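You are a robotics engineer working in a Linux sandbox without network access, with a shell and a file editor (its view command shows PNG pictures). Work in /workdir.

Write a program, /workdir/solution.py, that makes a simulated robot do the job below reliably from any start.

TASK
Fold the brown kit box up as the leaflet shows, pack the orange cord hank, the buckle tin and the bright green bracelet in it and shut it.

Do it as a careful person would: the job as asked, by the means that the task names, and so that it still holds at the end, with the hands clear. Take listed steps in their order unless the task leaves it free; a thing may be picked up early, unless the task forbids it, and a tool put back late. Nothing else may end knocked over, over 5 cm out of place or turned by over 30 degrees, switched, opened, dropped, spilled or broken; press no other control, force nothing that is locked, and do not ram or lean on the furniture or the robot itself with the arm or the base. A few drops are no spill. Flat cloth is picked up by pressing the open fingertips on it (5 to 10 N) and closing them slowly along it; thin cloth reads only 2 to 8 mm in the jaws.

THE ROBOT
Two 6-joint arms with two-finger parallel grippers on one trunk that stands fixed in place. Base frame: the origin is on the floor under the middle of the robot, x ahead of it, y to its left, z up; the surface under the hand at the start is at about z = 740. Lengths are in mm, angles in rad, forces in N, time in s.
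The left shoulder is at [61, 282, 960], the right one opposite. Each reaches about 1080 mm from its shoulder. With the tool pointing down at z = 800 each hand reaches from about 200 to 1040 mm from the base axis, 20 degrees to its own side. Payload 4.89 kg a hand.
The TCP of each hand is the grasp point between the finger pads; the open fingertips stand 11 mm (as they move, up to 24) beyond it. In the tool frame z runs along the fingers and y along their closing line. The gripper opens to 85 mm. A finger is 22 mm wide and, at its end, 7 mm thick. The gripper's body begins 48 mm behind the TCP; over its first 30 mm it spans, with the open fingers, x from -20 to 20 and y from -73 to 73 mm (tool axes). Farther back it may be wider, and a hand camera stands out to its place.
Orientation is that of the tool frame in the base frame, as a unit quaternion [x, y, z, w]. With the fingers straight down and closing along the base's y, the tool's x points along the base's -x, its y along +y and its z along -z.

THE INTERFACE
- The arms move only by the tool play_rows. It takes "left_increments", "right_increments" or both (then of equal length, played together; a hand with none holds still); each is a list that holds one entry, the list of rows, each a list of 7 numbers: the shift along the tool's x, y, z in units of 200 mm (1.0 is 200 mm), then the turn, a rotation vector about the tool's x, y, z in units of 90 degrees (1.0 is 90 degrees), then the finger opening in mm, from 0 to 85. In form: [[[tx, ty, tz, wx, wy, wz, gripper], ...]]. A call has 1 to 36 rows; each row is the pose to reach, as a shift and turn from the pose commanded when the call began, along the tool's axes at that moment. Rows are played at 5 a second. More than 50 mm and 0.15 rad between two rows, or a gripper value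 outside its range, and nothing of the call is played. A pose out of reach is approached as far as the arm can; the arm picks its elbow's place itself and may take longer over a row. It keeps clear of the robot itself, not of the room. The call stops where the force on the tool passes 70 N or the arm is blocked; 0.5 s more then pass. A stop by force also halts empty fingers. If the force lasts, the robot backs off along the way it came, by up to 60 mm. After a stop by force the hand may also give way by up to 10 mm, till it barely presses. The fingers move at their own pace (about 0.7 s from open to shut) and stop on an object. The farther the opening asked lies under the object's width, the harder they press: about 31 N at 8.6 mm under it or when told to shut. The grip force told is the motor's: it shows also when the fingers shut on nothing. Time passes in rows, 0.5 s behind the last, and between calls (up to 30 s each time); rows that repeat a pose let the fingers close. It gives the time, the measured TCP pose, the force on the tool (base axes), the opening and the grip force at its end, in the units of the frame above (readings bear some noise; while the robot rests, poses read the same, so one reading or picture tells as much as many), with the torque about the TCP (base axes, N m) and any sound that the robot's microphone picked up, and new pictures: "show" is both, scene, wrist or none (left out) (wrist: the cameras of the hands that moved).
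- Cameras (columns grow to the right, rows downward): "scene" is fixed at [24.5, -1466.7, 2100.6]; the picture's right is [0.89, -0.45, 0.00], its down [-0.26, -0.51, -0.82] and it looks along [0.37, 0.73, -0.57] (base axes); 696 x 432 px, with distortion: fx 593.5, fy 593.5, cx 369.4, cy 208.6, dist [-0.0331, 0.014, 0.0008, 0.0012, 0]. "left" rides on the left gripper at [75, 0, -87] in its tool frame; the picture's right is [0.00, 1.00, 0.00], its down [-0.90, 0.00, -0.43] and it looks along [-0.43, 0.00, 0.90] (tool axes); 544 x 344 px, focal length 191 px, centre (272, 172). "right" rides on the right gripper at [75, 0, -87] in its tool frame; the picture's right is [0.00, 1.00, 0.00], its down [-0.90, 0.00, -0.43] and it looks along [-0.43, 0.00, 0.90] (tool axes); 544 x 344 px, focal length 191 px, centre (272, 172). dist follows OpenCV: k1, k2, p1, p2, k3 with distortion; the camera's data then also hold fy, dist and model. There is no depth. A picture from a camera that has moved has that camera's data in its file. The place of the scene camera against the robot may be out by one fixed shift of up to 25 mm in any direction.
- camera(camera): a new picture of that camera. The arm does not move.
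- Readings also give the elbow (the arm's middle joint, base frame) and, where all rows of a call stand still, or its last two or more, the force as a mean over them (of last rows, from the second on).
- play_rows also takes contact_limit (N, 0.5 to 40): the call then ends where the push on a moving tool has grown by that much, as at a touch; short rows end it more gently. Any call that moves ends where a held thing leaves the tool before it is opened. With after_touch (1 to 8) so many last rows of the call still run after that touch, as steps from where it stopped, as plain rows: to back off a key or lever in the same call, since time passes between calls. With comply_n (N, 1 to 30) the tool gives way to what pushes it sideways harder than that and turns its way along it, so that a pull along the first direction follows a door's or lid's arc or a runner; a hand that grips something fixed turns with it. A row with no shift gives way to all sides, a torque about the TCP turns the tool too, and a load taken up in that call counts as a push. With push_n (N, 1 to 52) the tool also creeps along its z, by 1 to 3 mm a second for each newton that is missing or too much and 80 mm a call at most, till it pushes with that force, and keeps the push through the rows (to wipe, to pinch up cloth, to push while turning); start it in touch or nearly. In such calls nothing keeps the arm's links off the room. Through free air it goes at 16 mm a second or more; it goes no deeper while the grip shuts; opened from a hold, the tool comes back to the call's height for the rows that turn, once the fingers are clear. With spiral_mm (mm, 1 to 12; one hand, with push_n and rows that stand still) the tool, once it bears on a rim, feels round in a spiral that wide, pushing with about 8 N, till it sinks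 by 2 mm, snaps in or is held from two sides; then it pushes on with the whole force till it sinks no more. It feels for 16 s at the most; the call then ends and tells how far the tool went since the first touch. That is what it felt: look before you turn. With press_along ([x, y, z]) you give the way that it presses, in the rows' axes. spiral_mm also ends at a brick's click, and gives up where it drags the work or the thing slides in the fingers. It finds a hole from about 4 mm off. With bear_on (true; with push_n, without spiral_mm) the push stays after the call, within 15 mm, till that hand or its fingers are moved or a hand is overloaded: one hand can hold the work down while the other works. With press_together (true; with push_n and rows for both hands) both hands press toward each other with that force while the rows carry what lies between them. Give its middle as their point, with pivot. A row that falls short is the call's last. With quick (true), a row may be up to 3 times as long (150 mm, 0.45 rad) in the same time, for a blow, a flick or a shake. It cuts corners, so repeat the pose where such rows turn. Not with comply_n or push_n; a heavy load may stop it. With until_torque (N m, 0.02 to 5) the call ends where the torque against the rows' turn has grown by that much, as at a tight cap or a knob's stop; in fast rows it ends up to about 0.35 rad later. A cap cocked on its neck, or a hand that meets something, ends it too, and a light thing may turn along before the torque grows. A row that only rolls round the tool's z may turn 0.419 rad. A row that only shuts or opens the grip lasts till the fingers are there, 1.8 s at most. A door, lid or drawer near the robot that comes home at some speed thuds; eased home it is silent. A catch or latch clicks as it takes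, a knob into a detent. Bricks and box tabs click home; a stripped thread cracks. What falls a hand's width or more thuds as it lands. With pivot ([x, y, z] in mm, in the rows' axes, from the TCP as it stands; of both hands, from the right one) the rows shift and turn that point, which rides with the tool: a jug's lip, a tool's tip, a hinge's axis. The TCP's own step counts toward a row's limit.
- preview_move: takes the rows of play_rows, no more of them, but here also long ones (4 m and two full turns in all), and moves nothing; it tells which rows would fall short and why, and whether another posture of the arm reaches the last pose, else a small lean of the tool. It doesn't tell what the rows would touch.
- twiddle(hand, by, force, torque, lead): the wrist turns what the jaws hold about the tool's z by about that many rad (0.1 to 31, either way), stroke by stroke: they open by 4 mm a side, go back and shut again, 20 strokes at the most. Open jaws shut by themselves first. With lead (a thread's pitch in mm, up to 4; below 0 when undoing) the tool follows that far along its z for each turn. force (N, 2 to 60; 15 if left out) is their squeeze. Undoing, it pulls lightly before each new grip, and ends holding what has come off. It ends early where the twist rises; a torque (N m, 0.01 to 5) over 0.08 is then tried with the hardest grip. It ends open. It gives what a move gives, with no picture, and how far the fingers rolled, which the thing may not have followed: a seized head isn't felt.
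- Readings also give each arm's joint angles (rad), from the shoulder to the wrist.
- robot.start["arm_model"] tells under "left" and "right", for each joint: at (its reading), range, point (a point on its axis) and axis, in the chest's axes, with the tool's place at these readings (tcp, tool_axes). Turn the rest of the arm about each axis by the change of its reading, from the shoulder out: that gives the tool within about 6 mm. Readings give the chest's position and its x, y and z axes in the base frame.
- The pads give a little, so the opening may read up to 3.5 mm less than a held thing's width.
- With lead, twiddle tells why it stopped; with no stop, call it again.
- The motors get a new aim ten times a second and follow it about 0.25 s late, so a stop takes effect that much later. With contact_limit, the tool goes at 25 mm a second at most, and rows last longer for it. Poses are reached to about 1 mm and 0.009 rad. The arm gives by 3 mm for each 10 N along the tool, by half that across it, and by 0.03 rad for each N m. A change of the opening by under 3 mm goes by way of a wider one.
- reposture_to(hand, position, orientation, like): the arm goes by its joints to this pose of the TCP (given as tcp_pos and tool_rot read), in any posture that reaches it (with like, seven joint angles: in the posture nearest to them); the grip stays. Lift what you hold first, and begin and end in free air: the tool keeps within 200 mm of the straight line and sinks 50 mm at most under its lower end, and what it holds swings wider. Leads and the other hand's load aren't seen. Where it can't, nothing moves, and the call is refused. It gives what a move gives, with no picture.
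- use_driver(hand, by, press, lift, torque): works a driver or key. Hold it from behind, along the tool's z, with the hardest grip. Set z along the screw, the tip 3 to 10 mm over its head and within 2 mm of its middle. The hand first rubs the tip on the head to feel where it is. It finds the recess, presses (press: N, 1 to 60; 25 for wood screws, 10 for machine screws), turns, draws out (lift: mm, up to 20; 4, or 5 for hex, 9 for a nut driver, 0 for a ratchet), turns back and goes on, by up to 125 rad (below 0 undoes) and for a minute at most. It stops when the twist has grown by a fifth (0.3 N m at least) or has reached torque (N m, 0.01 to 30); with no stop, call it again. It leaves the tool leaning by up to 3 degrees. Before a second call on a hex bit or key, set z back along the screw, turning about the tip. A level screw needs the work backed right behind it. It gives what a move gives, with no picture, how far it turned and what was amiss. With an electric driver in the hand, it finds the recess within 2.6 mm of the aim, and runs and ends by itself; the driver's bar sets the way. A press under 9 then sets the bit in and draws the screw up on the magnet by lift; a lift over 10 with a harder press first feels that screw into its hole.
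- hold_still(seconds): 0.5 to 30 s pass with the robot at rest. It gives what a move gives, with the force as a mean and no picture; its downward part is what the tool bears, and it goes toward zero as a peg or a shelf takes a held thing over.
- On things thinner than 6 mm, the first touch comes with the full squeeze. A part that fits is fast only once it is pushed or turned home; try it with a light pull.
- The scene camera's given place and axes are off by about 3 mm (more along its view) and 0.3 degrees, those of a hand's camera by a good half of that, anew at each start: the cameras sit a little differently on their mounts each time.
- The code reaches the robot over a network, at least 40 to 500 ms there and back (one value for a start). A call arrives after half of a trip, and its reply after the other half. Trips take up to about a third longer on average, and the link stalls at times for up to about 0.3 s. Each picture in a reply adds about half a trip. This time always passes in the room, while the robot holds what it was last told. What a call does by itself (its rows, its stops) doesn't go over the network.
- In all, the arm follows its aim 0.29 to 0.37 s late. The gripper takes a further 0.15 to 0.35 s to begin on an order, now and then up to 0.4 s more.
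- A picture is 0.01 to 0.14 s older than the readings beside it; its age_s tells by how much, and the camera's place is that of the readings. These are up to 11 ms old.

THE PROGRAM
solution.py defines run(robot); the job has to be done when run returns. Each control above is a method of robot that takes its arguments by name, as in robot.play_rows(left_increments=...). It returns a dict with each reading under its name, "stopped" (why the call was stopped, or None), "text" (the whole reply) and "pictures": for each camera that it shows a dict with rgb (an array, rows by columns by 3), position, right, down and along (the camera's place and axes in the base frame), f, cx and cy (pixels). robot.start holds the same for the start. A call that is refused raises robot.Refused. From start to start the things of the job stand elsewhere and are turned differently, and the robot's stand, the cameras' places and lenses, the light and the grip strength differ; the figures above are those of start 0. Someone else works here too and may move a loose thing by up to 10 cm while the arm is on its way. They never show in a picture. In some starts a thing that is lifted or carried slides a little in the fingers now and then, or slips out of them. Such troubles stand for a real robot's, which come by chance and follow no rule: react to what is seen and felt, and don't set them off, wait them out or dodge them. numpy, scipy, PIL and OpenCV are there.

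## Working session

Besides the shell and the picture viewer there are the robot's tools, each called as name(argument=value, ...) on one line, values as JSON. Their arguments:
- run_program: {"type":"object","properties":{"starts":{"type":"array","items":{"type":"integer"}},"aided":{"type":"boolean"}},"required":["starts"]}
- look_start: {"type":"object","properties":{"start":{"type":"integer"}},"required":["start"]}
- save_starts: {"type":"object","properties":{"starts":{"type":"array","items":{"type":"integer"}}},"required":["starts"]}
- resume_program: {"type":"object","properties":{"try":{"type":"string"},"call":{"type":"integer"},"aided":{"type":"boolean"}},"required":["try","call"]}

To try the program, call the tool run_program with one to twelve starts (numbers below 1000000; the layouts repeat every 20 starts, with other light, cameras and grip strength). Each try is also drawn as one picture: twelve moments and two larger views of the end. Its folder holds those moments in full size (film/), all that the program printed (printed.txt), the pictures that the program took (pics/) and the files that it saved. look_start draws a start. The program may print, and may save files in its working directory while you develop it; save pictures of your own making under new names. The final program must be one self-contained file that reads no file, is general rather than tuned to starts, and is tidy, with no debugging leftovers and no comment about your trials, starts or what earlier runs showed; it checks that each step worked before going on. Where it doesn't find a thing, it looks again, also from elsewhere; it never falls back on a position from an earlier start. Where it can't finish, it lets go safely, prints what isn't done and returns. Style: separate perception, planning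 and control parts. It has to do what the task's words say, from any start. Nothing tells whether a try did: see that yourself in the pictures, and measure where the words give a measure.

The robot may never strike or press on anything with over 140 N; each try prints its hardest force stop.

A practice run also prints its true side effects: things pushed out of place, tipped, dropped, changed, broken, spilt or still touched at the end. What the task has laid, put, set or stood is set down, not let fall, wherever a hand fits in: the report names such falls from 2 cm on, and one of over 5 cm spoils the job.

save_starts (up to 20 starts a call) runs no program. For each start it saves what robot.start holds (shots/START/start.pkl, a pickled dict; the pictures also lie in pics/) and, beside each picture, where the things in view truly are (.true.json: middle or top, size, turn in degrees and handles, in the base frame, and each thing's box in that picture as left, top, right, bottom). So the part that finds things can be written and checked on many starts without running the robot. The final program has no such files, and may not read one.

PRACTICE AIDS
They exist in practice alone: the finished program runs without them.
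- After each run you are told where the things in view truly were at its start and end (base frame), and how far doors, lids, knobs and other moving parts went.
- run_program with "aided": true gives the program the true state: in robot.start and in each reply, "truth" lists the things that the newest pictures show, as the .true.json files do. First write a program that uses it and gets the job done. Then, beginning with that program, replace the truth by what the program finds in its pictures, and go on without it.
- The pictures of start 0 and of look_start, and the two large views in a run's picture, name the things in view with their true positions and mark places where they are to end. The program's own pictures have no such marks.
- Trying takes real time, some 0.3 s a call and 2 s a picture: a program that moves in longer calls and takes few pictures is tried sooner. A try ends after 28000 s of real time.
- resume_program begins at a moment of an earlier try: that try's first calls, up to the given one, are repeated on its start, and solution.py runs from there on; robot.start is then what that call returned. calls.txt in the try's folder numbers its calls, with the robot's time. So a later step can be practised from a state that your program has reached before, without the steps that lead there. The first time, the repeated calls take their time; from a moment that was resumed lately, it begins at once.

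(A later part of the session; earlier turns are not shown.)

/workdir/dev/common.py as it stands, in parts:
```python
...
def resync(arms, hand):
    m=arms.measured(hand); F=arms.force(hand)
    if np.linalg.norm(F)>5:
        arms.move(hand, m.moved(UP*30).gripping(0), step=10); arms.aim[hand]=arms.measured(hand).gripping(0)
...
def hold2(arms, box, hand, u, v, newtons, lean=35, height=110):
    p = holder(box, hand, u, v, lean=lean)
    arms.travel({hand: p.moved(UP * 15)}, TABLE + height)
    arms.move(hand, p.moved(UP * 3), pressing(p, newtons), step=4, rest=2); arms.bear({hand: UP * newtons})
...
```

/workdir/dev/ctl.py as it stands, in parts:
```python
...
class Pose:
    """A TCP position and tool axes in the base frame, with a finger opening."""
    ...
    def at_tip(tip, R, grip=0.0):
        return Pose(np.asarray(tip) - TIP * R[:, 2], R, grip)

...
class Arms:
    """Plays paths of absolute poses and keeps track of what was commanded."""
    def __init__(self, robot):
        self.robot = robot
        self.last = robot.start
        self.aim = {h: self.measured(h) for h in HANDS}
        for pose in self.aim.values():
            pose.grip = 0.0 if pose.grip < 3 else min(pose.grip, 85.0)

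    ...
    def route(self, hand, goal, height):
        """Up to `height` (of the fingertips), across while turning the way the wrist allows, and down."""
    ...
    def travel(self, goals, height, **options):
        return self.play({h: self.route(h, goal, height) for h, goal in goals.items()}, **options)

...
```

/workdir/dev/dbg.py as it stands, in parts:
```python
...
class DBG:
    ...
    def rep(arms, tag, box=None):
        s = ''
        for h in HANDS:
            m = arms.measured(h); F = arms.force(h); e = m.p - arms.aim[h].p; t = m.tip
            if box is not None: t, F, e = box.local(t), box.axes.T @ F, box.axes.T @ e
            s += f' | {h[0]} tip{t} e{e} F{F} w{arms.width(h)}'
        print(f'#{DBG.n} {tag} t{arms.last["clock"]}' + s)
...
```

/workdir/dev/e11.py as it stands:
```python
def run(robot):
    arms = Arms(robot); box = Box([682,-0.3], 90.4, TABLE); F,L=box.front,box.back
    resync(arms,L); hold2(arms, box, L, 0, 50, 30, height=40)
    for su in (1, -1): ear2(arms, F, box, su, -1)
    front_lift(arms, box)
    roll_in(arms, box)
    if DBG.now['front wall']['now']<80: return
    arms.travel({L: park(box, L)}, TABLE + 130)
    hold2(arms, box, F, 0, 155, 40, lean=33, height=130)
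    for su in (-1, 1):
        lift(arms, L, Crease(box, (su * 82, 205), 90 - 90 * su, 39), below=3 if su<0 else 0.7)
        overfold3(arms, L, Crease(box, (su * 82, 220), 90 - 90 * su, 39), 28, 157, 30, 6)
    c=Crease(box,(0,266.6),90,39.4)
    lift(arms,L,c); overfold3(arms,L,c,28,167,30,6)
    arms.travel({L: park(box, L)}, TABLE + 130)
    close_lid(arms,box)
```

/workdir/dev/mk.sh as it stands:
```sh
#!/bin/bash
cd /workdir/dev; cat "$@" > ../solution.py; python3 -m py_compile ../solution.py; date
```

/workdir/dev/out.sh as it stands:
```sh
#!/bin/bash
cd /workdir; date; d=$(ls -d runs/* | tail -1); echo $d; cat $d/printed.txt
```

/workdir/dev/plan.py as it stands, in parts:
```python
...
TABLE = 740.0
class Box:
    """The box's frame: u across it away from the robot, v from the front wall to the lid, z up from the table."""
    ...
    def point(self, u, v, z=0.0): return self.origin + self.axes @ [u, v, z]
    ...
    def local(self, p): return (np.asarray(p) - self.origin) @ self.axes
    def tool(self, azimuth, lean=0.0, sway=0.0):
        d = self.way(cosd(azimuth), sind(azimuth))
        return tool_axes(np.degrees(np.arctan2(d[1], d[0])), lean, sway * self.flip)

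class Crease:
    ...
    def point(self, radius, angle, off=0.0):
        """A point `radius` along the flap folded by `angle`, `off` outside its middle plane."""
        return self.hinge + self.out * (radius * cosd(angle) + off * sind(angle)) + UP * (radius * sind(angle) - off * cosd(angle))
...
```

```bash
cd /workdir; sed -i 's/        self.last = robot.start/        self.last = robot.hold_still(seconds=0.5)/' dev/ctl.py; dev/mk.sh ctl.py dbg.py plan.py common.py e11.py
```

```text
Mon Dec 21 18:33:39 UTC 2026
```

resume_program(try="014_start4", call=102, aided=true)

```text
start 4: the program ran to its end; ended at 364 s after 42 calls; force stops 0; side effects: kit box is still touched; picture: runs/017_start4/film.png
truly, at the start (base frame, mm): brown kit box middle [810.0, -25.0, 741.0], turned 7.0 degrees; orange cord hank middle [893.0, 331.0, 750.0], turned -47.0 degrees; brown kit box inside top [809.0, -24.0, 743.0], turned 7.0 degrees; buckle tin middle [967.0, -237.0, 749.0], turned -52.0 degrees; bright green bracelet middle [784.0, -339.0, 749.0], turned -34.0 degrees; brown kit box left lid wing middle [686.0, 159.0, 741.0], turned to 0.0 degrees (shut 90.0, open 0.0); brown kit box left back ear middle [688.0, 60.0, 741.0], turned to 0.0 degrees (shut 90.0, open 0.0); brown kit box left side middle [700.0, -39.0, 741.0], turned to 0.0 degrees (shut 90.0, open 0.0); brown kit box lid middle [785.0, 168.0, 741.0], turned to 0.0 degrees (shut 90.0, open 0.0); brown kit box lid flap middle [774.0, 258.0, 741.0], turned to 0.0 degrees (shut 90.0, open 0.0); brown kit box back wall middle [797.0, 74.0, 741.0], turned to -0.0 degrees (shut 90.0, open 0.0); brown kit box left front ear middle [713.0, -141.0, 741.0], turned to -0.0 degrees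 (shut 90.0, open 0.0)
truly, at the end (base frame, mm): brown kit box middle [682.0, 0.0, 741.0], turned 0.0 degrees; orange cord hank middle [893.0, 331.0, 750.0], turned -47.0 degrees; brown kit box inside top [682.0, 2.0, 743.0], turned 0.0 degrees; buckle tin middle [967.0, -237.0, 749.0], turned -52.0 degrees; bright green bracelet middle [784.0, -339.0, 749.0], turned -34.0 degrees; brown kit box back wall middle [682.0, 100.0, 741.0], turned to 0.2 degrees (shut 90.0, open 0.0); brown kit box left back ear middle [622.0, 71.0, 765.0], turned to 93.7 degrees (shut 90.0, open 0.0); brown kit box right back ear middle [741.0, 72.0, 764.0], turned to 93.2 degrees (shut 90.0, open 0.0); brown kit box left side middle [596.0, -1.0, 765.0], turned to 90.1 degrees (shut 90.0, open 0.0); brown kit box right side middle [768.0, 0.0, 765.0], turned to 91.6 degrees (shut 90.0, open 0.0); brown kit box lid middle [681.0, 195.0, 742.0], turned to -0.2 degrees (shut 90.0, open 0.0); brown kit box front wall middle [683.0, -100.0, 742.0], turned to 0.1 degrees (shut 90.0, open 0.0); brown kit box left front ear middle [616.0, -96.0, 765.0], turned to 41.6 degrees (shut 90.0, open 0.0); brown kit box right front ear middle [750.0, -95.0, 764.0], turned to 40.7 degrees (shut 90.0, open 0.0); brown kit box left lid wing middle [581.0, 198.0, 742.0], turned to 0.3 degrees (shut 90.0, open 0.0); brown kit box wall top middle [683.0, -127.0, 742.0], turned to 0.6 degrees (shut 90.0, open 0.0)
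truly, parts that move: brown kit box left lid wing turns from 90 (shut) to 0 (open) degrees: 0 at the start, 0 to 0.3 on the way, 0.3 at the end; brown kit box left back ear turns from 90 (shut) to 0 (open) degrees: 0 at the start, 0 to 93.8 on the way, 93.7 at the end; brown kit box left side turns from 90 (shut) to 0 (open) degrees: 0 at the start, 0 to 90.2 on the way, 90.1 at the end; brown kit box lid turns from 90 (shut) to 0 (open) degrees: 0 at the start, -0.2 to 0 on the way, -0.2 at the end; brown kit box lid flap turns from 90 (shut) to 0 (open) degrees: 0 at the start, 0 to 0 on the way, 0 at the end; brown kit box back wall turns from 90 (shut) to 0 (open) degrees: -0 at the start, -0 to 0.2 on the way, 0.2 at the end; brown kit box left front ear turns from 90 (shut) to 0 (open) degrees: -0 at the start, -0 to 41.7 on the way, 41.6 at the end; brown kit box right back ear turns from 90 (shut) to 0 (open) degrees: 93.2 at the start, 93.2 to 93.2 on the way, 93.2 at the end
.2
#21 lifted t336.1 | l tip[-0.3 41.4  8.4] e[ 2.8  0.8 13.8] F[ 0.2  0.5 30.9] w0.0 | r tip[ -5.  -84.4 142. ] e[-5.3  4.7 64. ] F[0.1 0.2 0.1] w0.2
#22  {'lbe': 93.7, 'rbe': 93.2, 'left side': 90.1, 'right side': 91.6, 'lfe': 41.7, 'rfe': 40.7} [([682.0, 0.0, 741.0], 0.0, 0)]
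#26 150 t349.5 | l tip[-0.3 41.4  8.4] e[ 2.7  0.8 13.8] F[ 0.1  0.1 30.7] w0.0 | r tip[ -2.7 -61.8  82.4] e[-3.3  3.7 64.5] F[ 0.3 -0.2  0.1] w27.2
#27  {'lbe': 93.7, 'rbe': 93.2, 'left side': 90.1, 'right side': 91.6, 'lfe': 41.7, 'rfe': 40.7} [([682.0, 0.0, 741.0], 0.0, 0)]
#28 s22 t352.3 | l tip[-0.3 41.3  8.4] e[ 2.7  0.7 13.8] F[ 1.1 -0.  30.3] w0.0 | r tip[ -2.9 -63.7  79.3] e[-3.2  3.5 64.3] F[-0.  -0.1  0.6] w22.0
#29  {'lbe': 93.7, 'rbe': 93.2, 'left side': 90.1, 'right side': 91.6, 'lfe': 41.7, 'rfe': 40.7} [([682.0, 0.0, 741.0], 0.0, 0)]
#30 s16 t354.2 | l tip[-0.3 41.3  8.4] e[ 2.7  0.7 13.8] F[-0.5  1.1 30.8] w0.0 | r tip[ -2.4 -66.1  81.9] e[-2.8  4.  63.7] F[-0.1  0.4 -0.5] w16.1
#31  {'lbe': 93.7, 'rbe': 93.2, 'left side': 90.1, 'right side': 91.6, 'lfe': 41.7, 'rfe': 40.7} [([682.0, 0.0, 741.0], 0.0, 0)]
#32 s10 t356.1 | l tip[-0.3 41.3  8.4] e[ 2.7  0.7 13.8] F[ 0.1  0.4 31. ] w0.0 | r tip[ -2.7 -68.8  84.9] e[-3.1  4.3 63.6] F[ 1.  -0.3 -0.7] w10.1
#33  {'lbe': 93.7, 'rbe': 93.2, 'left side': 90.1, 'right side': 91.6, 'lfe': 41.7, 'rfe': 40.7} [([682.0, 0.0, 741.0], 0.0, 0)]
#34 s0 t357.8 | l tip[-0.3 41.3  8.4] e[ 2.7  0.7 13.8] F[-0.6  1.2 30. ] w0.0 | r tip[ -3.1 -69.4  87.8] e[-3.5  3.7 63.5] F[ 0.5 -0.2 -0.3] w0.3
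#35  {'lbe': 93.7, 'rbe': 93.2, 'left side': 90.1, 'right side': 91.6, 'lfe': 41.7, 'rfe': 40.7} [([682.0, 0.0, 741.0], 0.0, 0)]
#36 down t360.0 | l tip[-0.4 41.3  8.4] e[ 2.7  0.7 13.8] F[ 0.2  1.2 31.2] w0.0 | r tip[ -2.9 -68.6  81.8] e[-3.3  4.5 63.5] F[-0.3 -0.4  0.8] w0.3
#37  {'lbe': 93.7, 'rbe': 93.2, 'left side': 90.1, 'right side': 91.6, 'lfe': 41.6, 'rfe': 40.7} [([682.0, 0.0, 741.0], 0.0, 0)]
#38 open t362.5 | l tip[-0.4 41.3  8.4] e[ 2.7  0.7 13.8] F[ 0.3  0.5 30.6] w0.0 | r tip[ -3.4 -68.7  82.2] e[-3.8  4.4 63.9] F[-0.1  0.1 -0.1] w30.2
#39  {'lbe': 93.7, 'rbe': 93.2, 'left side': 90.1, 'right side': 91.6, 'lfe': 41.6, 'rfe': 40.7} [([682.0, 0.0, 741.0], 0.0, 0)]
#40 off t364.0 | l tip[-0.4 41.3  8.4] e[ 2.7  0.7 13.8] F[ 1.2  0.9 29.7] w0.0 | r tip[ -3.8 -66.9 162.2] e[-4.2  6.2 63.9] F[0.2 0.2 0.3] w30.2
#41  {'lbe': 93.7, 'rbe': 93.2, 'left side': 90.1, 'right side': 91.6, 'lfe': 41.6, 'rfe': 40.7} [([682.0, 0.0, 741.0], 0.0, 0)]
```

```bash
cd /workdir; dev/out.sh | cut -c1-250 | sed 's/| l tip[^|]*|/|/' | head -100
```

```text
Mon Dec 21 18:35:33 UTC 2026
runs/017_start4
#7 ear t290.8 | r tip[ 44.5 -87.2  86.1] e[-4.2  2.8 65.4] F[0.2 0.4 0.5] w0.0
#7  {'lbe': 93.7, 'rbe': 93.2, 'rfe': 40.7, 'left side': 90.2, 'right side': 91.7, 'lfe': 41.7} [([682.0, 0.0, 741.0], 0.0, 0)]
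#9 squeezed t300.0 | r tip[ 77.8 -46.7  91.4] e[-2.9  1.4 65.2] F[ 0.1  0.  -0.1] w13.5
#9  {'lbe': 93.7, 'rbe': 93.2, 'left side': 90.2, 'right side': 91.7, 'rfe': 40.7, 'lfe': 41.7} [([682.0, 0.0, 741.0], 0.0, 0)]
#10 free {'lbe': 93.7, 'rbe': 93.2, 'left side': 90.2, 'right side': 91.7, 'lfe': 41.7, 'rfe': 40.7} [([682.0, 0.0, 741.0], 0.0, 0)]
#12 ear t310.3 | r tip[-52.9 -83.1  83.8] e[-5.  7. 63.] F[-0.6  0.3 -0.1] w0.0
#12  {'lbe': 93.7, 'rbe': 93.2, 'lfe': 41.7, 'left side': 90.2, 'right side': 91.6, 'rfe': 40.7} [([682.0, 0.0, 741.0], 0.0, 0)]
#14 squeezed t319.3 | r tip[-82.9 -40.7  89.3] e[-2.7  7.5 63.1] F[-0.1  0.2 -0. ] w14.1
#14  {'lbe': 93.7, 'rbe': 93.2, 'left side': 90.1, 'right side': 91.6, 'lfe': 41.7, 'rfe': 40.7} [([682.0, 0.0, 741.0], 0.0, 0)]
#15 free {'lbe': 93.7, 'rbe': 93.2, 'left side': 90.1, 'right side': 91.6, 'lfe': 41.7, 'rfe': 40.7} [([682.0, 0.0, 741.0], 0.0, 0)]
#18 bite 4.0 t328.3 | r tip[  -7.1 -178.3   64.3] e[-7.3  3.8 65. ] F[-0.   0.1 -0.1] w0.2
#19 bite 7.0 t330.0 | r tip[  -7.2 -175.3   64.3] e[-7.4  3.8 65. ] F[ 0.2  0.1 -0. ] w0.2
#20 bite 10.0 t331.7 | r tip[  -6.8 -172.2   64.7] e[-7.1  3.9 65.4] F[ 0.  -0.1 -0.1] w0.2
#21 lifted t336.1 | r tip[ -5.  -84.4 142. ] e[-5.3  4.7 64. ] F[0.1 0.2 0.1] w0.2
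#22  {'lbe': 93.7, 'rbe': 93.2, 'left side': 90.1, 'right side': 91.6, 'lfe': 41.7, 'rfe': 40.7} [([682.0, 0.0, 741.0], 0.0, 0)]
#26 150 t349.5 | r tip[ -2.7 -61.8  82.4] e[-3.3  3.7 64.5] F[ 0.3 -0.2  0.1] w27.2
#27  {'lbe': 93.7, 'rbe': 93.2, 'left side': 90.1, 'right side': 91.6, 'lfe': 41.7, 'rfe': 40.7} [([682.0, 0.0, 741.0], 0.0, 0)]
#28 s22 t352.3 | r tip[ -2.9 -63.7  79.3] e[-3.2  3.5 64.3] F[-0.  -0.1  0.6] w22.0
#29  {'lbe': 93.7, 'rbe': 93.2, 'left side': 90.1, 'right side': 91.6, 'lfe': 41.7, 'rfe': 40.7} [([682.0, 0.0, 741.0], 0.0, 0)]
#30 s16 t354.2 | r tip[ -2.4 -66.1  81.9] e[-2.8  4.  63.7] F[-0.1  0.4 -0.5] w16.1
#31  {'lbe': 93.7, 'rbe': 93.2, 'left side': 90.1, 'right side': 91.6, 'lfe': 41.7, 'rfe': 40.7} [([682.0, 0.0, 741.0], 0.0, 0)]
#32 s10 t356.1 | r tip[ -2.7 -68.8  84.9] e[-3.1  4.3 63.6] F[ 1.  -0.3 -0.7] w10.1
#33  {'lbe': 93.7, 'rbe': 93.2, 'left side': 90.1, 'right side': 91.6, 'lfe': 41.7, 'rfe': 40.7} [([682.0, 0.0, 741.0], 0.0, 0)]
#34 s0 t357.8 | r tip[ -3.1 -69.4  87.8] e[-3.5  3.7 63.5] F[ 0.5 -0.2 -0.3] w0.3
#35  {'lbe': 93.7, 'rbe': 93.2, 'left side': 90.1, 'right side': 91.6, 'lfe': 41.7, 'rfe': 40.7} [([682.0, 0.0, 741.0], 0.0, 0)]
#36 down t360.0 | r tip[ -2.9 -68.6  81.8] e[-3.3  4.5 63.5] F[-0.3 -0.4  0.8] w0.3
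#37  {'lbe': 93.7, 'rbe': 93.2, 'left side': 90.1, 'right side': 91.6, 'lfe': 41.6, 'rfe': 40.7} [([682.0, 0.0, 741.0], 0.0, 0)]
#38 open t362.5 | r tip[ -3.4 -68.7  82.2] e[-3.8  4.4 63.9] F[-0.1  0.1 -0.1] w30.2
#39  {'lbe': 93.7, 'rbe': 93.2, 'left side': 90.1, 'right side': 91.6, 'lfe': 41.6, 'rfe': 40.7} [([682.0, 0.0, 741.0], 0.0, 0)]
#40 off t364.0 | r tip[ -3.8 -66.9 162.2] e[-4.2  6.2 63.9] F[0.2 0.2 0.3] w30.2
#41  {'lbe': 93.7, 'rbe': 93.2, 'left side': 90.1, 'right side': 91.6, 'lfe': 41.6, 'rfe': 40.7} [([682.0, 0.0, 741.0], 0.0, 0)]
```

```bash
cd /workdir; cat > dev/e12.py <<'EOF'
def run(robot):
    arms = Arms(robot); box = Box([682,-0.3], 90.4, TABLE); F,L=box.front,box.back
    DBG.rep(arms,'start',box)
    resync(arms,L); hold2(arms, box, L, 0, 50, 30, height=40)
    DBG.rep(arms,'held',box)
    goal=Pose.at_tip(box.point(125,-90,11), box.tool(270,0,22))
    for p in arms.route(F,goal,TABLE+75): print(box.local(p.tip), box.axes.T@p.R[:,0])
    arms.travel({F:goal},TABLE+75); print(arms.last['text']); print({k:v for k,v in arms.last.items() if k not in ('text','truth')}); DBG.rep(arms,'there',box)
EOF
dev/mk.sh ctl.py dbg.py plan.py common.py e12.py
```

```text
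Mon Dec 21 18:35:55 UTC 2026
```

resume_program(try="014_start4", call=102, aided=true)

```text
start 4: the program ran to its end; ended at 286 s after 7 calls; force stops 0; side effects: kit box is still touched; picture: runs/018_start4/film.png
truly, at the start (base frame, mm): brown kit box middle [810.0, -25.0, 741.0], turned 7.0 degrees; orange cord hank middle [893.0, 331.0, 750.0], turned -47.0 degrees; brown kit box inside top [809.0, -24.0, 743.0], turned 7.0 degrees; buckle tin middle [967.0, -237.0, 749.0], turned -52.0 degrees; bright green bracelet middle [784.0, -339.0, 749.0], turned -34.0 degrees; brown kit box left lid wing middle [686.0, 159.0, 741.0], turned to 0.0 degrees (shut 90.0, open 0.0); brown kit box left back ear middle [688.0, 60.0, 741.0], turned to 0.0 degrees (shut 90.0, open 0.0); brown kit box left side middle [700.0, -39.0, 741.0], turned to 0.0 degrees (shut 90.0, open 0.0); brown kit box lid middle [785.0, 168.0, 741.0], turned to 0.0 degrees (shut 90.0, open 0.0); brown kit box lid flap middle [774.0, 258.0, 741.0], turned to 0.0 degrees (shut 90.0, open 0.0); brown kit box back wall middle [797.0, 74.0, 741.0], turned to -0.0 degrees (shut 90.0, open 0.0); brown kit box left front ear middle [713.0, -141.0, 741.0], turned to -0.0 degrees (shut 90.0, open 0.0)
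truly, at the end (base frame, mm): brown kit box middle [682.0, 0.0, 741.0], turned 0.0 degrees; orange cord hank middle [893.0, 331.0, 750.0], turned -47.0 degrees; brown kit box inside top [682.0, 2.0, 743.0], turned 0.0 degrees; buckle tin middle [967.0, -237.0, 749.0], turned -52.0 degrees; bright green bracelet middle [784.0, -339.0, 749.0], turned -34.0 degrees; brown kit box back wall middle [682.0, 100.0, 741.0], turned to 0.2 degrees (shut 90.0, open 0.0); brown kit box left back ear middle [622.0, 71.0, 765.0], turned to 93.7 degrees (shut 90.0, open 0.0); brown kit box right back ear middle [741.0, 72.0, 764.0], turned to 93.2 degrees (shut 90.0, open 0.0); brown kit box right front ear middle [750.0, -95.0, 764.0], turned to 40.7 degrees (shut 90.0, open 0.0); brown kit box left side middle [596.0, 0.0, 765.0], turned to 90.2 degrees (shut 90.0, open 0.0); brown kit box right side middle [768.0, 1.0, 765.0], turned to 91.7 degrees (shut 90.0, open 0.0); brown kit box front wall middle [683.0, -100.0, 742.0], turned to 0.1 degrees (shut 90.0, open 0.0); brown kit box lid middle [681.0, 195.0, 742.0], turned to -0.1 degrees (shut 90.0, open 0.0); brown kit box wall top middle [683.0, -127.0, 742.0], turned to 0.7 degrees (shut 90.0, open 0.0); brown kit box inner wall middle [683.0, -154.0, 742.0], turned to -0.0 degrees (shut 90.0, open 0.0); brown kit box left front ear middle [616.0, -95.0, 765.0], turned to 41.7 degrees (shut 90.0, open 0.0)
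truly, parts that move: brown kit box left lid wing turns from 90 (shut) to 0 (open) degrees: 0 at the start, 0 to 0 on the way, 0 at the end; brown kit box left back ear turns from 90 (shut) to 0 (open) degrees: 0 at the start, 0 to 93.8 on the way, 93.7 at the end; brown kit box left side turns from 90 (shut) to 0 (open) degrees: 0 at the start, 0 to 90.2 on the way, 90.2 at the end; brown kit box lid turns from 90 (shut) to 0 (open) degrees: 0 at the start, -0.1 to 0 on the way, -0.1 at the end; brown kit box lid flap turns from 90 (shut) to 0 (open) degrees: 0 at the start, 0 to 0 on the way, 0 at the end; brown kit box back wall turns from 90 (shut) to 0 (open) degrees: -0 at the start, -0 to 0.2 on the way, 0.2 at the end; brown kit box left front ear turns from 90 (shut) to 0 (open) degrees: -0 at the start, -0 to 41.7 on the way, 41.7 at the end; brown kit box right back ear turns from 90 (shut) to 0 (open) degrees: 93.2 at the start, 93.2 to 93.2 on the way, 93.2 at the end
#0 start t273.3 | l tip[-0.3 39.9  8.9] e[0. 0. 0.] F[-0.8  0.9  5.7] w0.0 | r tip[ -2.4 -73.7 106.3] e[0. 0. 0.] F[-0.3 -0.   0.2] w24.9
#5 held t282.1 | l tip[-0.2 41.5  8.4] e[ 2.9  0.9 13.8] F[ 0.8  0.5 28.7] w0.0 | r tip[ -2.7 -73.7 106.6] e[-0.3  0.   0.3] F[0.2 0.  0.2] w24.9
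[ -2.4 -73.7 106.3] [-1. -0. -0.]
[125. -90.  75.] [-0. -1.  0.]
[125. -90.  11.] [-0. -1.  0.]
clock: 285.9
left_tcp_pos: [681.1, 55.2, 767.9]
left_tool_rot: [0.674, -0.672, 0.221, 0.211]
left_wrist_force: [0.6, -0.1, 28.9]
left_torque: [-0.12, 0.0, 0.0]
left_gripper_width: 0.0
left_finger_force: 13.4
left_joint angles: [0.141, 0.787, 0.0, 1.686, 2.594, 0.958, 1.756]
left_elbow: [358.4, 369.9, 1256.7]
right_tcp_pos: [816.5, -90.2, 775.9]
right_tool_rot: [0.696, -0.692, -0.133, 0.137]
right_wrist_force: [-0.7, -0.3, -0.8]
right_torque: [-0.04, 0.0, -0.03]
right_gripper_width: 0.0
right_finger_force: 19.1
right_joint angles: [0.225, 1.363, 0.0, 0.236, 1.222, 1.494, -1.367]
right_elbow: [464.0, -317.5, 1048.0]
right joints allow a turn about the tool's z of: [4.363, -1.571]
chest position: [-0.8, 0.0, 959.9]
chest axes: [[1.0, 0.0, 0.0007], [0.0, 1.0, 0.0], [-0.0007, 0.0, 1.0]]
stops so far: 2, the hardest at 84 N
{'stopped': None, 'clock': 285.9, 'left_tcp_pos': [681.1, 55.2, 767.9], 'left_tool_rot': [0.674, -0.672, 0.221, 0.211], 'left_wrist_force': [0.6, -0.1, 28.9], 'left_torque': [-0.12, 0.0, 0.0], 'left_gripper_width': 0.0, 'left_finger_force': 13.4, 'left_joint angles': [0.141, 0.787, 0.0, 1.686, 2.594, 0.958, 1.756], 'left_elbow': [358.4, 369.9, 1256.7], 'right_tcp_pos': [816.5, -90.2, 775.9], 'right_tool_rot': [0.696, -0.692, -0.133, 0.137], 'right_wrist_force': [-0.7, -0.3, -0.8], 'right_torque': [-0.04, 0.0, -0.03], 'right_gripper_width': 0.0, 'right_finger_force': 19.1, 'right_joint angles': [0.225, 1.363, 0.0, 0.236, 1.222, 1.494, -1.367], 'right_elbow': [464.0, -317.5, 1048.0], "right joints allow a turn about the tool's z of": [4.363, -1.571], 'chest position': [-0.8, 0.0, 959.9], 'chest axes': [[1.0, 0.0, 0.0007], [0.0, 1.0, 0.0], [-0.0007, 0.0, 1.0]], 'stops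 so far': '2, the hardest at 84 N', 'pictures': {}}
#6 there t285.9 | l tip[-0.3 41.5  8.4] e[ 2.8  0.9 13.8] F[ 0.6 -0.1 28.9] w0.0 | r tip[124.9 -90.9  13.7] e[-0.1 -0.8  2.6] F[-0.7 -0.3 -0.8] w0.0
```

```bash
cd /workdir; dev/out.sh | cut -c1-1200 | head -100
```

```text
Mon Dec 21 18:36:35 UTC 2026
runs/018_start4
#0 start t273.3 | l tip[-0.3 39.9  8.9] e[0. 0. 0.] F[-0.8  0.9  5.7] w0.0 | r tip[ -2.4 -73.7 106.3] e[0. 0. 0.] F[-0.3 -0.   0.2] w24.9
#5 held t282.1 | l tip[-0.2 41.5  8.4] e[ 2.9  0.9 13.8] F[ 0.8  0.5 28.7] w0.0 | r tip[ -2.7 -73.7 106.6] e[-0.3  0.   0.3] F[0.2 0.  0.2] w24.9
[ -2.4 -73.7 106.3] [-1. -0. -0.]
[125. -90.  75.] [-0. -1.  0.]
[125. -90.  11.] [-0. -1.  0.]
clock: 285.9
left_tcp_pos: [681.1, 55.2, 767.9]
left_tool_rot: [0.674, -0.672, 0.221, 0.211]
left_wrist_force: [0.6, -0.1, 28.9]
left_torque: [-0.12, 0.0, 0.0]
left_gripper_width: 0.0
left_finger_force: 13.4
left_joint angles: [0.141, 0.787, 0.0, 1.686, 2.594, 0.958, 1.756]
left_elbow: [358.4, 369.9, 1256.7]
right_tcp_pos: [816.5, -90.2, 775.9]
right_tool_rot: [0.696, -0.692, -0.133, 0.137]
right_wrist_force: [-0.7, -0.3, -0.8]
right_torque: [-0.04, 0.0, -0.03]
right_gripper_width: 0.0
right_finger_force: 19.1
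right_joint angles: [0.225, 1.363, 0.0, 0.236, 1.222, 1.494, -1.367]
right_elbow: [464.0, -317.5, 1048.0]
right joints allow a turn about the tool's z of: [4.363, -1.571]
chest position: [-0.8, 0.0, 959.9]
chest axes: [[1.0, 0.0, 0.0007], [0.0, 1.0, 0.0], [-0.0007, 0.0, 1.0]]
stops so far: 2, the hardest at 84 N
{'stopped': None, 'clock': 285.9, 'left_tcp_pos': [681.1, 55.2, 767.9], 'left_tool_rot': [0.674, -0.672, 0.221, 0.211], 'left_wrist_force': [0.6, -0.1, 28.9], 'left_torque': [-0.12, 0.0, 0.0], 'left_gripper_width': 0.0, 'left_finger_force': 13.4, 'left_joint angles': [0.141, 0.787, 0.0, 1.686, 2.594, 0.958, 1.756], 'left_elbow': [358.4, 369.9, 1256.7], 'right_tcp_pos': [816.5, -90.2, 775.9], 'right_tool_rot': [0.696, -0.692, -0.133, 0.137], 'right_wrist_force': [-0.7, -0.3, -0.8], 'right_torque': [-0.04, 0.0, -0.03], 'right_gripper_width': 0.0, 'right_finger_force': 19.1, 'right_joint angles': [0.225, 1.363, 0.0, 0.236, 1.222, 1.494, -1.367], 'right_elbow': [464.0, -317.5, 1048.0], "right joints allow a turn about the tool's z of": [4.363, -1.571], 'chest position': [-0.8, 0.0, 959.9], 'chest axes': [[1.0, 0.0, 0.0007], [0.0, 1.0, 0.0], [-0.0007, 0.0, 1.0]], 'stops so far': '2, the hardest at 84 N', 'pictures': {}}
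#6 there t285.9 | l tip[-0.3 41.5  8.4] e[ 2.8  0.9 13.8] F[ 0.6 -0.1 28.9] w0.0 | r tip[124.9 -90.9  13.7] e[-0.1 -0.8  2.6] F[-0.7 -0.3 -0.8] w0.0
```

```bash
cd /workdir; ls; ls dev; cat dev/ctl.py
```

```text
__pycache__
dev
pics
runs
shots
solution.py
start0
tmp
common.py
ctl.py
dbg.py
e1.py
e10.py
e11.py
e12.py
e2.py
e3.py
e4.py
e5.py
e6.py
e7.py
e8.py
e9.py
kin.py
lib0.py
mk.sh
mont.py
out.sh
plan.py
tmpl.py
import re

import numpy as np
from scipy.spatial.transform import Rotation as Rot

HANDS = ('left', 'right')
UP = np.array([0.0, 0.0, 1.0])
TIP = 24.0            # shut fingertips beyond the TCP
HALF_X = 11.0         # half the width of a finger
HALF_Y = 7.0          # half the thickness of the shut fingertips
GIVE = 0.45           # how far the arm yields, mm per N


class Setback(Exception):
    """A step that did not work and could not be put right."""


def unit(v):
    v = np.asarray(v, float)
    return v / np.linalg.norm(v)


def cosd(a):
    return np.cos(np.radians(a))


def sind(a):
    return np.sin(np.radians(a))


def wrap(a):
    return (a + 180.0) % 360.0 - 180.0


def tool_axes(azimuth, lean=0.0, sway=0.0):
    """Tool pointing down, camera toward `azimuth`; its top leans toward the camera
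    by `lean` and to the camera's left by `sway` (degrees)."""
    ahead = np.array([cosd(azimuth), sind(azimuth), 0.0])
    left = np.cross(UP, ahead)
    base = np.column_stack([ahead, -left, -UP])
    return Rot.from_rotvec(np.radians(lean * left - sway * ahead)).as_matrix() @ base


class Pose:
    """A TCP position and tool axes in the base frame, with a finger opening."""

    def __init__(self, p, R, grip=0.0):
        self.p, self.R, self.grip = np.array(p, float), R, float(grip)

    @staticmethod
    def at_tip(tip, R, grip=0.0):
        return Pose(np.asarray(tip) - TIP * R[:, 2], R, grip)

    @property
    def tip(self):
        return self.p + TIP * self.R[:, 2]

    def moved(self, shift, grip=None):
        return Pose(self.p + shift, self.R, self.grip if grip is None else grip)

    def gripping(self, grip):
        return Pose(self.p, self.R, grip)


class Arms:
    """Plays paths of absolute poses and keeps track of what was commanded."""

    def __init__(self, robot):
        self.robot = robot
        self.last = robot.hold_still(seconds=0.5)
        self.aim = {h: self.measured(h) for h in HANDS}
        for pose in self.aim.values():
            pose.grip = 0.0 if pose.grip < 3 else min(pose.grip, 85.0)

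    def measured(self, hand):
        R = Rot.from_quat(self.last[hand + '_tool_rot']).as_matrix()
        return Pose(self.last[hand + '_tcp_pos'], R, self.last[hand + '_gripper_width'])

    def force(self, hand):
        return np.array(self.last.get(hand + '_mean force') or self.last[hand + '_wrist_force'])

    def width(self, hand):
        return self.last[hand + '_gripper_width']

    def _rows(self, hand, path, step, turn):
        rows, a = [], self.aim[hand]
        for b in path:
            spin = Rot.from_matrix(a.R.T @ b.R).as_rotvec()
            n = max(1, int(np.ceil(max(np.linalg.norm(b.p - a.p) / step, np.linalg.norm(spin) / turn) - 1e-6)))
            rows += [Pose(a.p + (b.p - a.p) * i / n, a.R @ Rot.from_rotvec(spin * i / n).as_matrix(), b.grip)
                     for i in range(1, n + 1)]
            a = b
        return rows

    def _send(self, rows, options):
        increments = {}
        for hand, poses in rows.items():
            a = self.aim[hand]
            increments[hand + '_increments'] = [[
                [*(a.R.T @ (b.p - a.p) / 200).tolist(),
                 *(Rot.from_matrix(a.R.T @ b.R).as_rotvec() / (np.pi / 2)).tolist(), b.grip] for b in poses]]
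        self.last = self.robot.play_rows(**increments, **options)
        DBG.after(self, rows)
        stopped = self.last['stopped']
        for hand in HANDS:
            aim = rows[hand][-1] if hand in rows else self.aim[hand]
            self.aim[hand] = self.measured(hand).gripping(aim.grip) if stopped else aim
        return stopped

    def play(self, paths, step=40.0, turn=0.14, rest=0, insist=False, **options):
        """Moves each hand in `paths` through its poses; returns why it stopped, or None.
        With `insist`, card that slips past the fingers does not end the move."""
        rows = {h: self._rows(h, path, step, turn) for h, path in paths.items()}
        count = max(map(len, rows.values())) + rest
        rows = {h: r + [r[-1]] * (count - len(r)) for h, r in rows.items()}
        idle = {h: [self.aim[h]] * count for h in HANDS if h not in rows}
        done = 0
        while done < count:
            stopped = self._send({h: r[done:done + 36] for h, r in rows.items()}, options)
            if stopped and not (insist and 'left the tool' in stopped):
                if idle:
                    self._send({h: r[:1] * 2 for h, r in idle.items()}, {})
                return stopped
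            if stopped:
                rows.update(idle)
                row = re.search(r'row (\d+)', stopped)
                done += max(1, int(row.group(1)) - 1) if row else 1
            else:
                done += 36
        return None

    def move(self, hand, *path, **options):
        return self.play({hand: path}, **options)

    def bear(self, wanted, rounds=2, within=3.0):
        """Shifts the hands in `wanted` until the force on each is the one asked for."""
        for _ in range(rounds):
            errors = {h: self.force(h) - f for h, f in wanted.items()}
            if max(np.linalg.norm(e) for e in errors.values()) < within:
                break
            self.play({h: [self.aim[h].moved(np.clip(0.85 * GIVE * e, -6, 6))] for h, e in errors.items()}, step=4, rest=2)

    def roll_of(self, hand, pose):
        """The camera's heading, counted from the way back along the arm (the wrist's mid range)."""
        side = 1 if hand == 'left' else -1
        reach = pose.p[:2] - 150 * pose.R[:2, 2] - [60, 420 * side]
        back = np.degrees(np.arctan2(reach[1], reach[0]) + side * np.arcsin(min(1, 130 / np.linalg.norm(reach)))) + 180
        upright = Rot.align_vectors([-UP], [pose.R[:, 2]])[0].apply(pose.R[:, 0])
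        return back, wrap(np.degrees(np.arctan2(upright[1], upright[0])) - back)

    def route(self, hand, goal, height):
        """Up to `height` (of the fingertips), across while turning the way the wrist allows, and down."""
        a = self.aim[hand]
        a = a.moved(UP * max(0.0, height - a.tip[2]))
        b = goal.moved(UP * max(0.0, height - goal.tip[2]))
        path = [a]
        (back_a, roll_a), (back_b, roll_b) = self.roll_of(hand, a), self.roll_of(hand, b)
        if abs(roll_a - roll_b) > 150:
            heading = back_a + wrap(back_b - back_a) / 2 + (roll_a + roll_b) / 2
            path.append(Pose.at_tip((a.tip + b.tip) / 2, tool_axes(heading), goal.grip))
        return path + [b, goal]

    def travel(self, goals, height, **options):
        return self.play({h: self.route(h, goal, height) for h, goal in goals.items()}, **options)

    def look(self, camera):
        reply = self.robot.camera(camera=camera)
        DBG.seen(reply)
        return reply['pictures'][camera]
```

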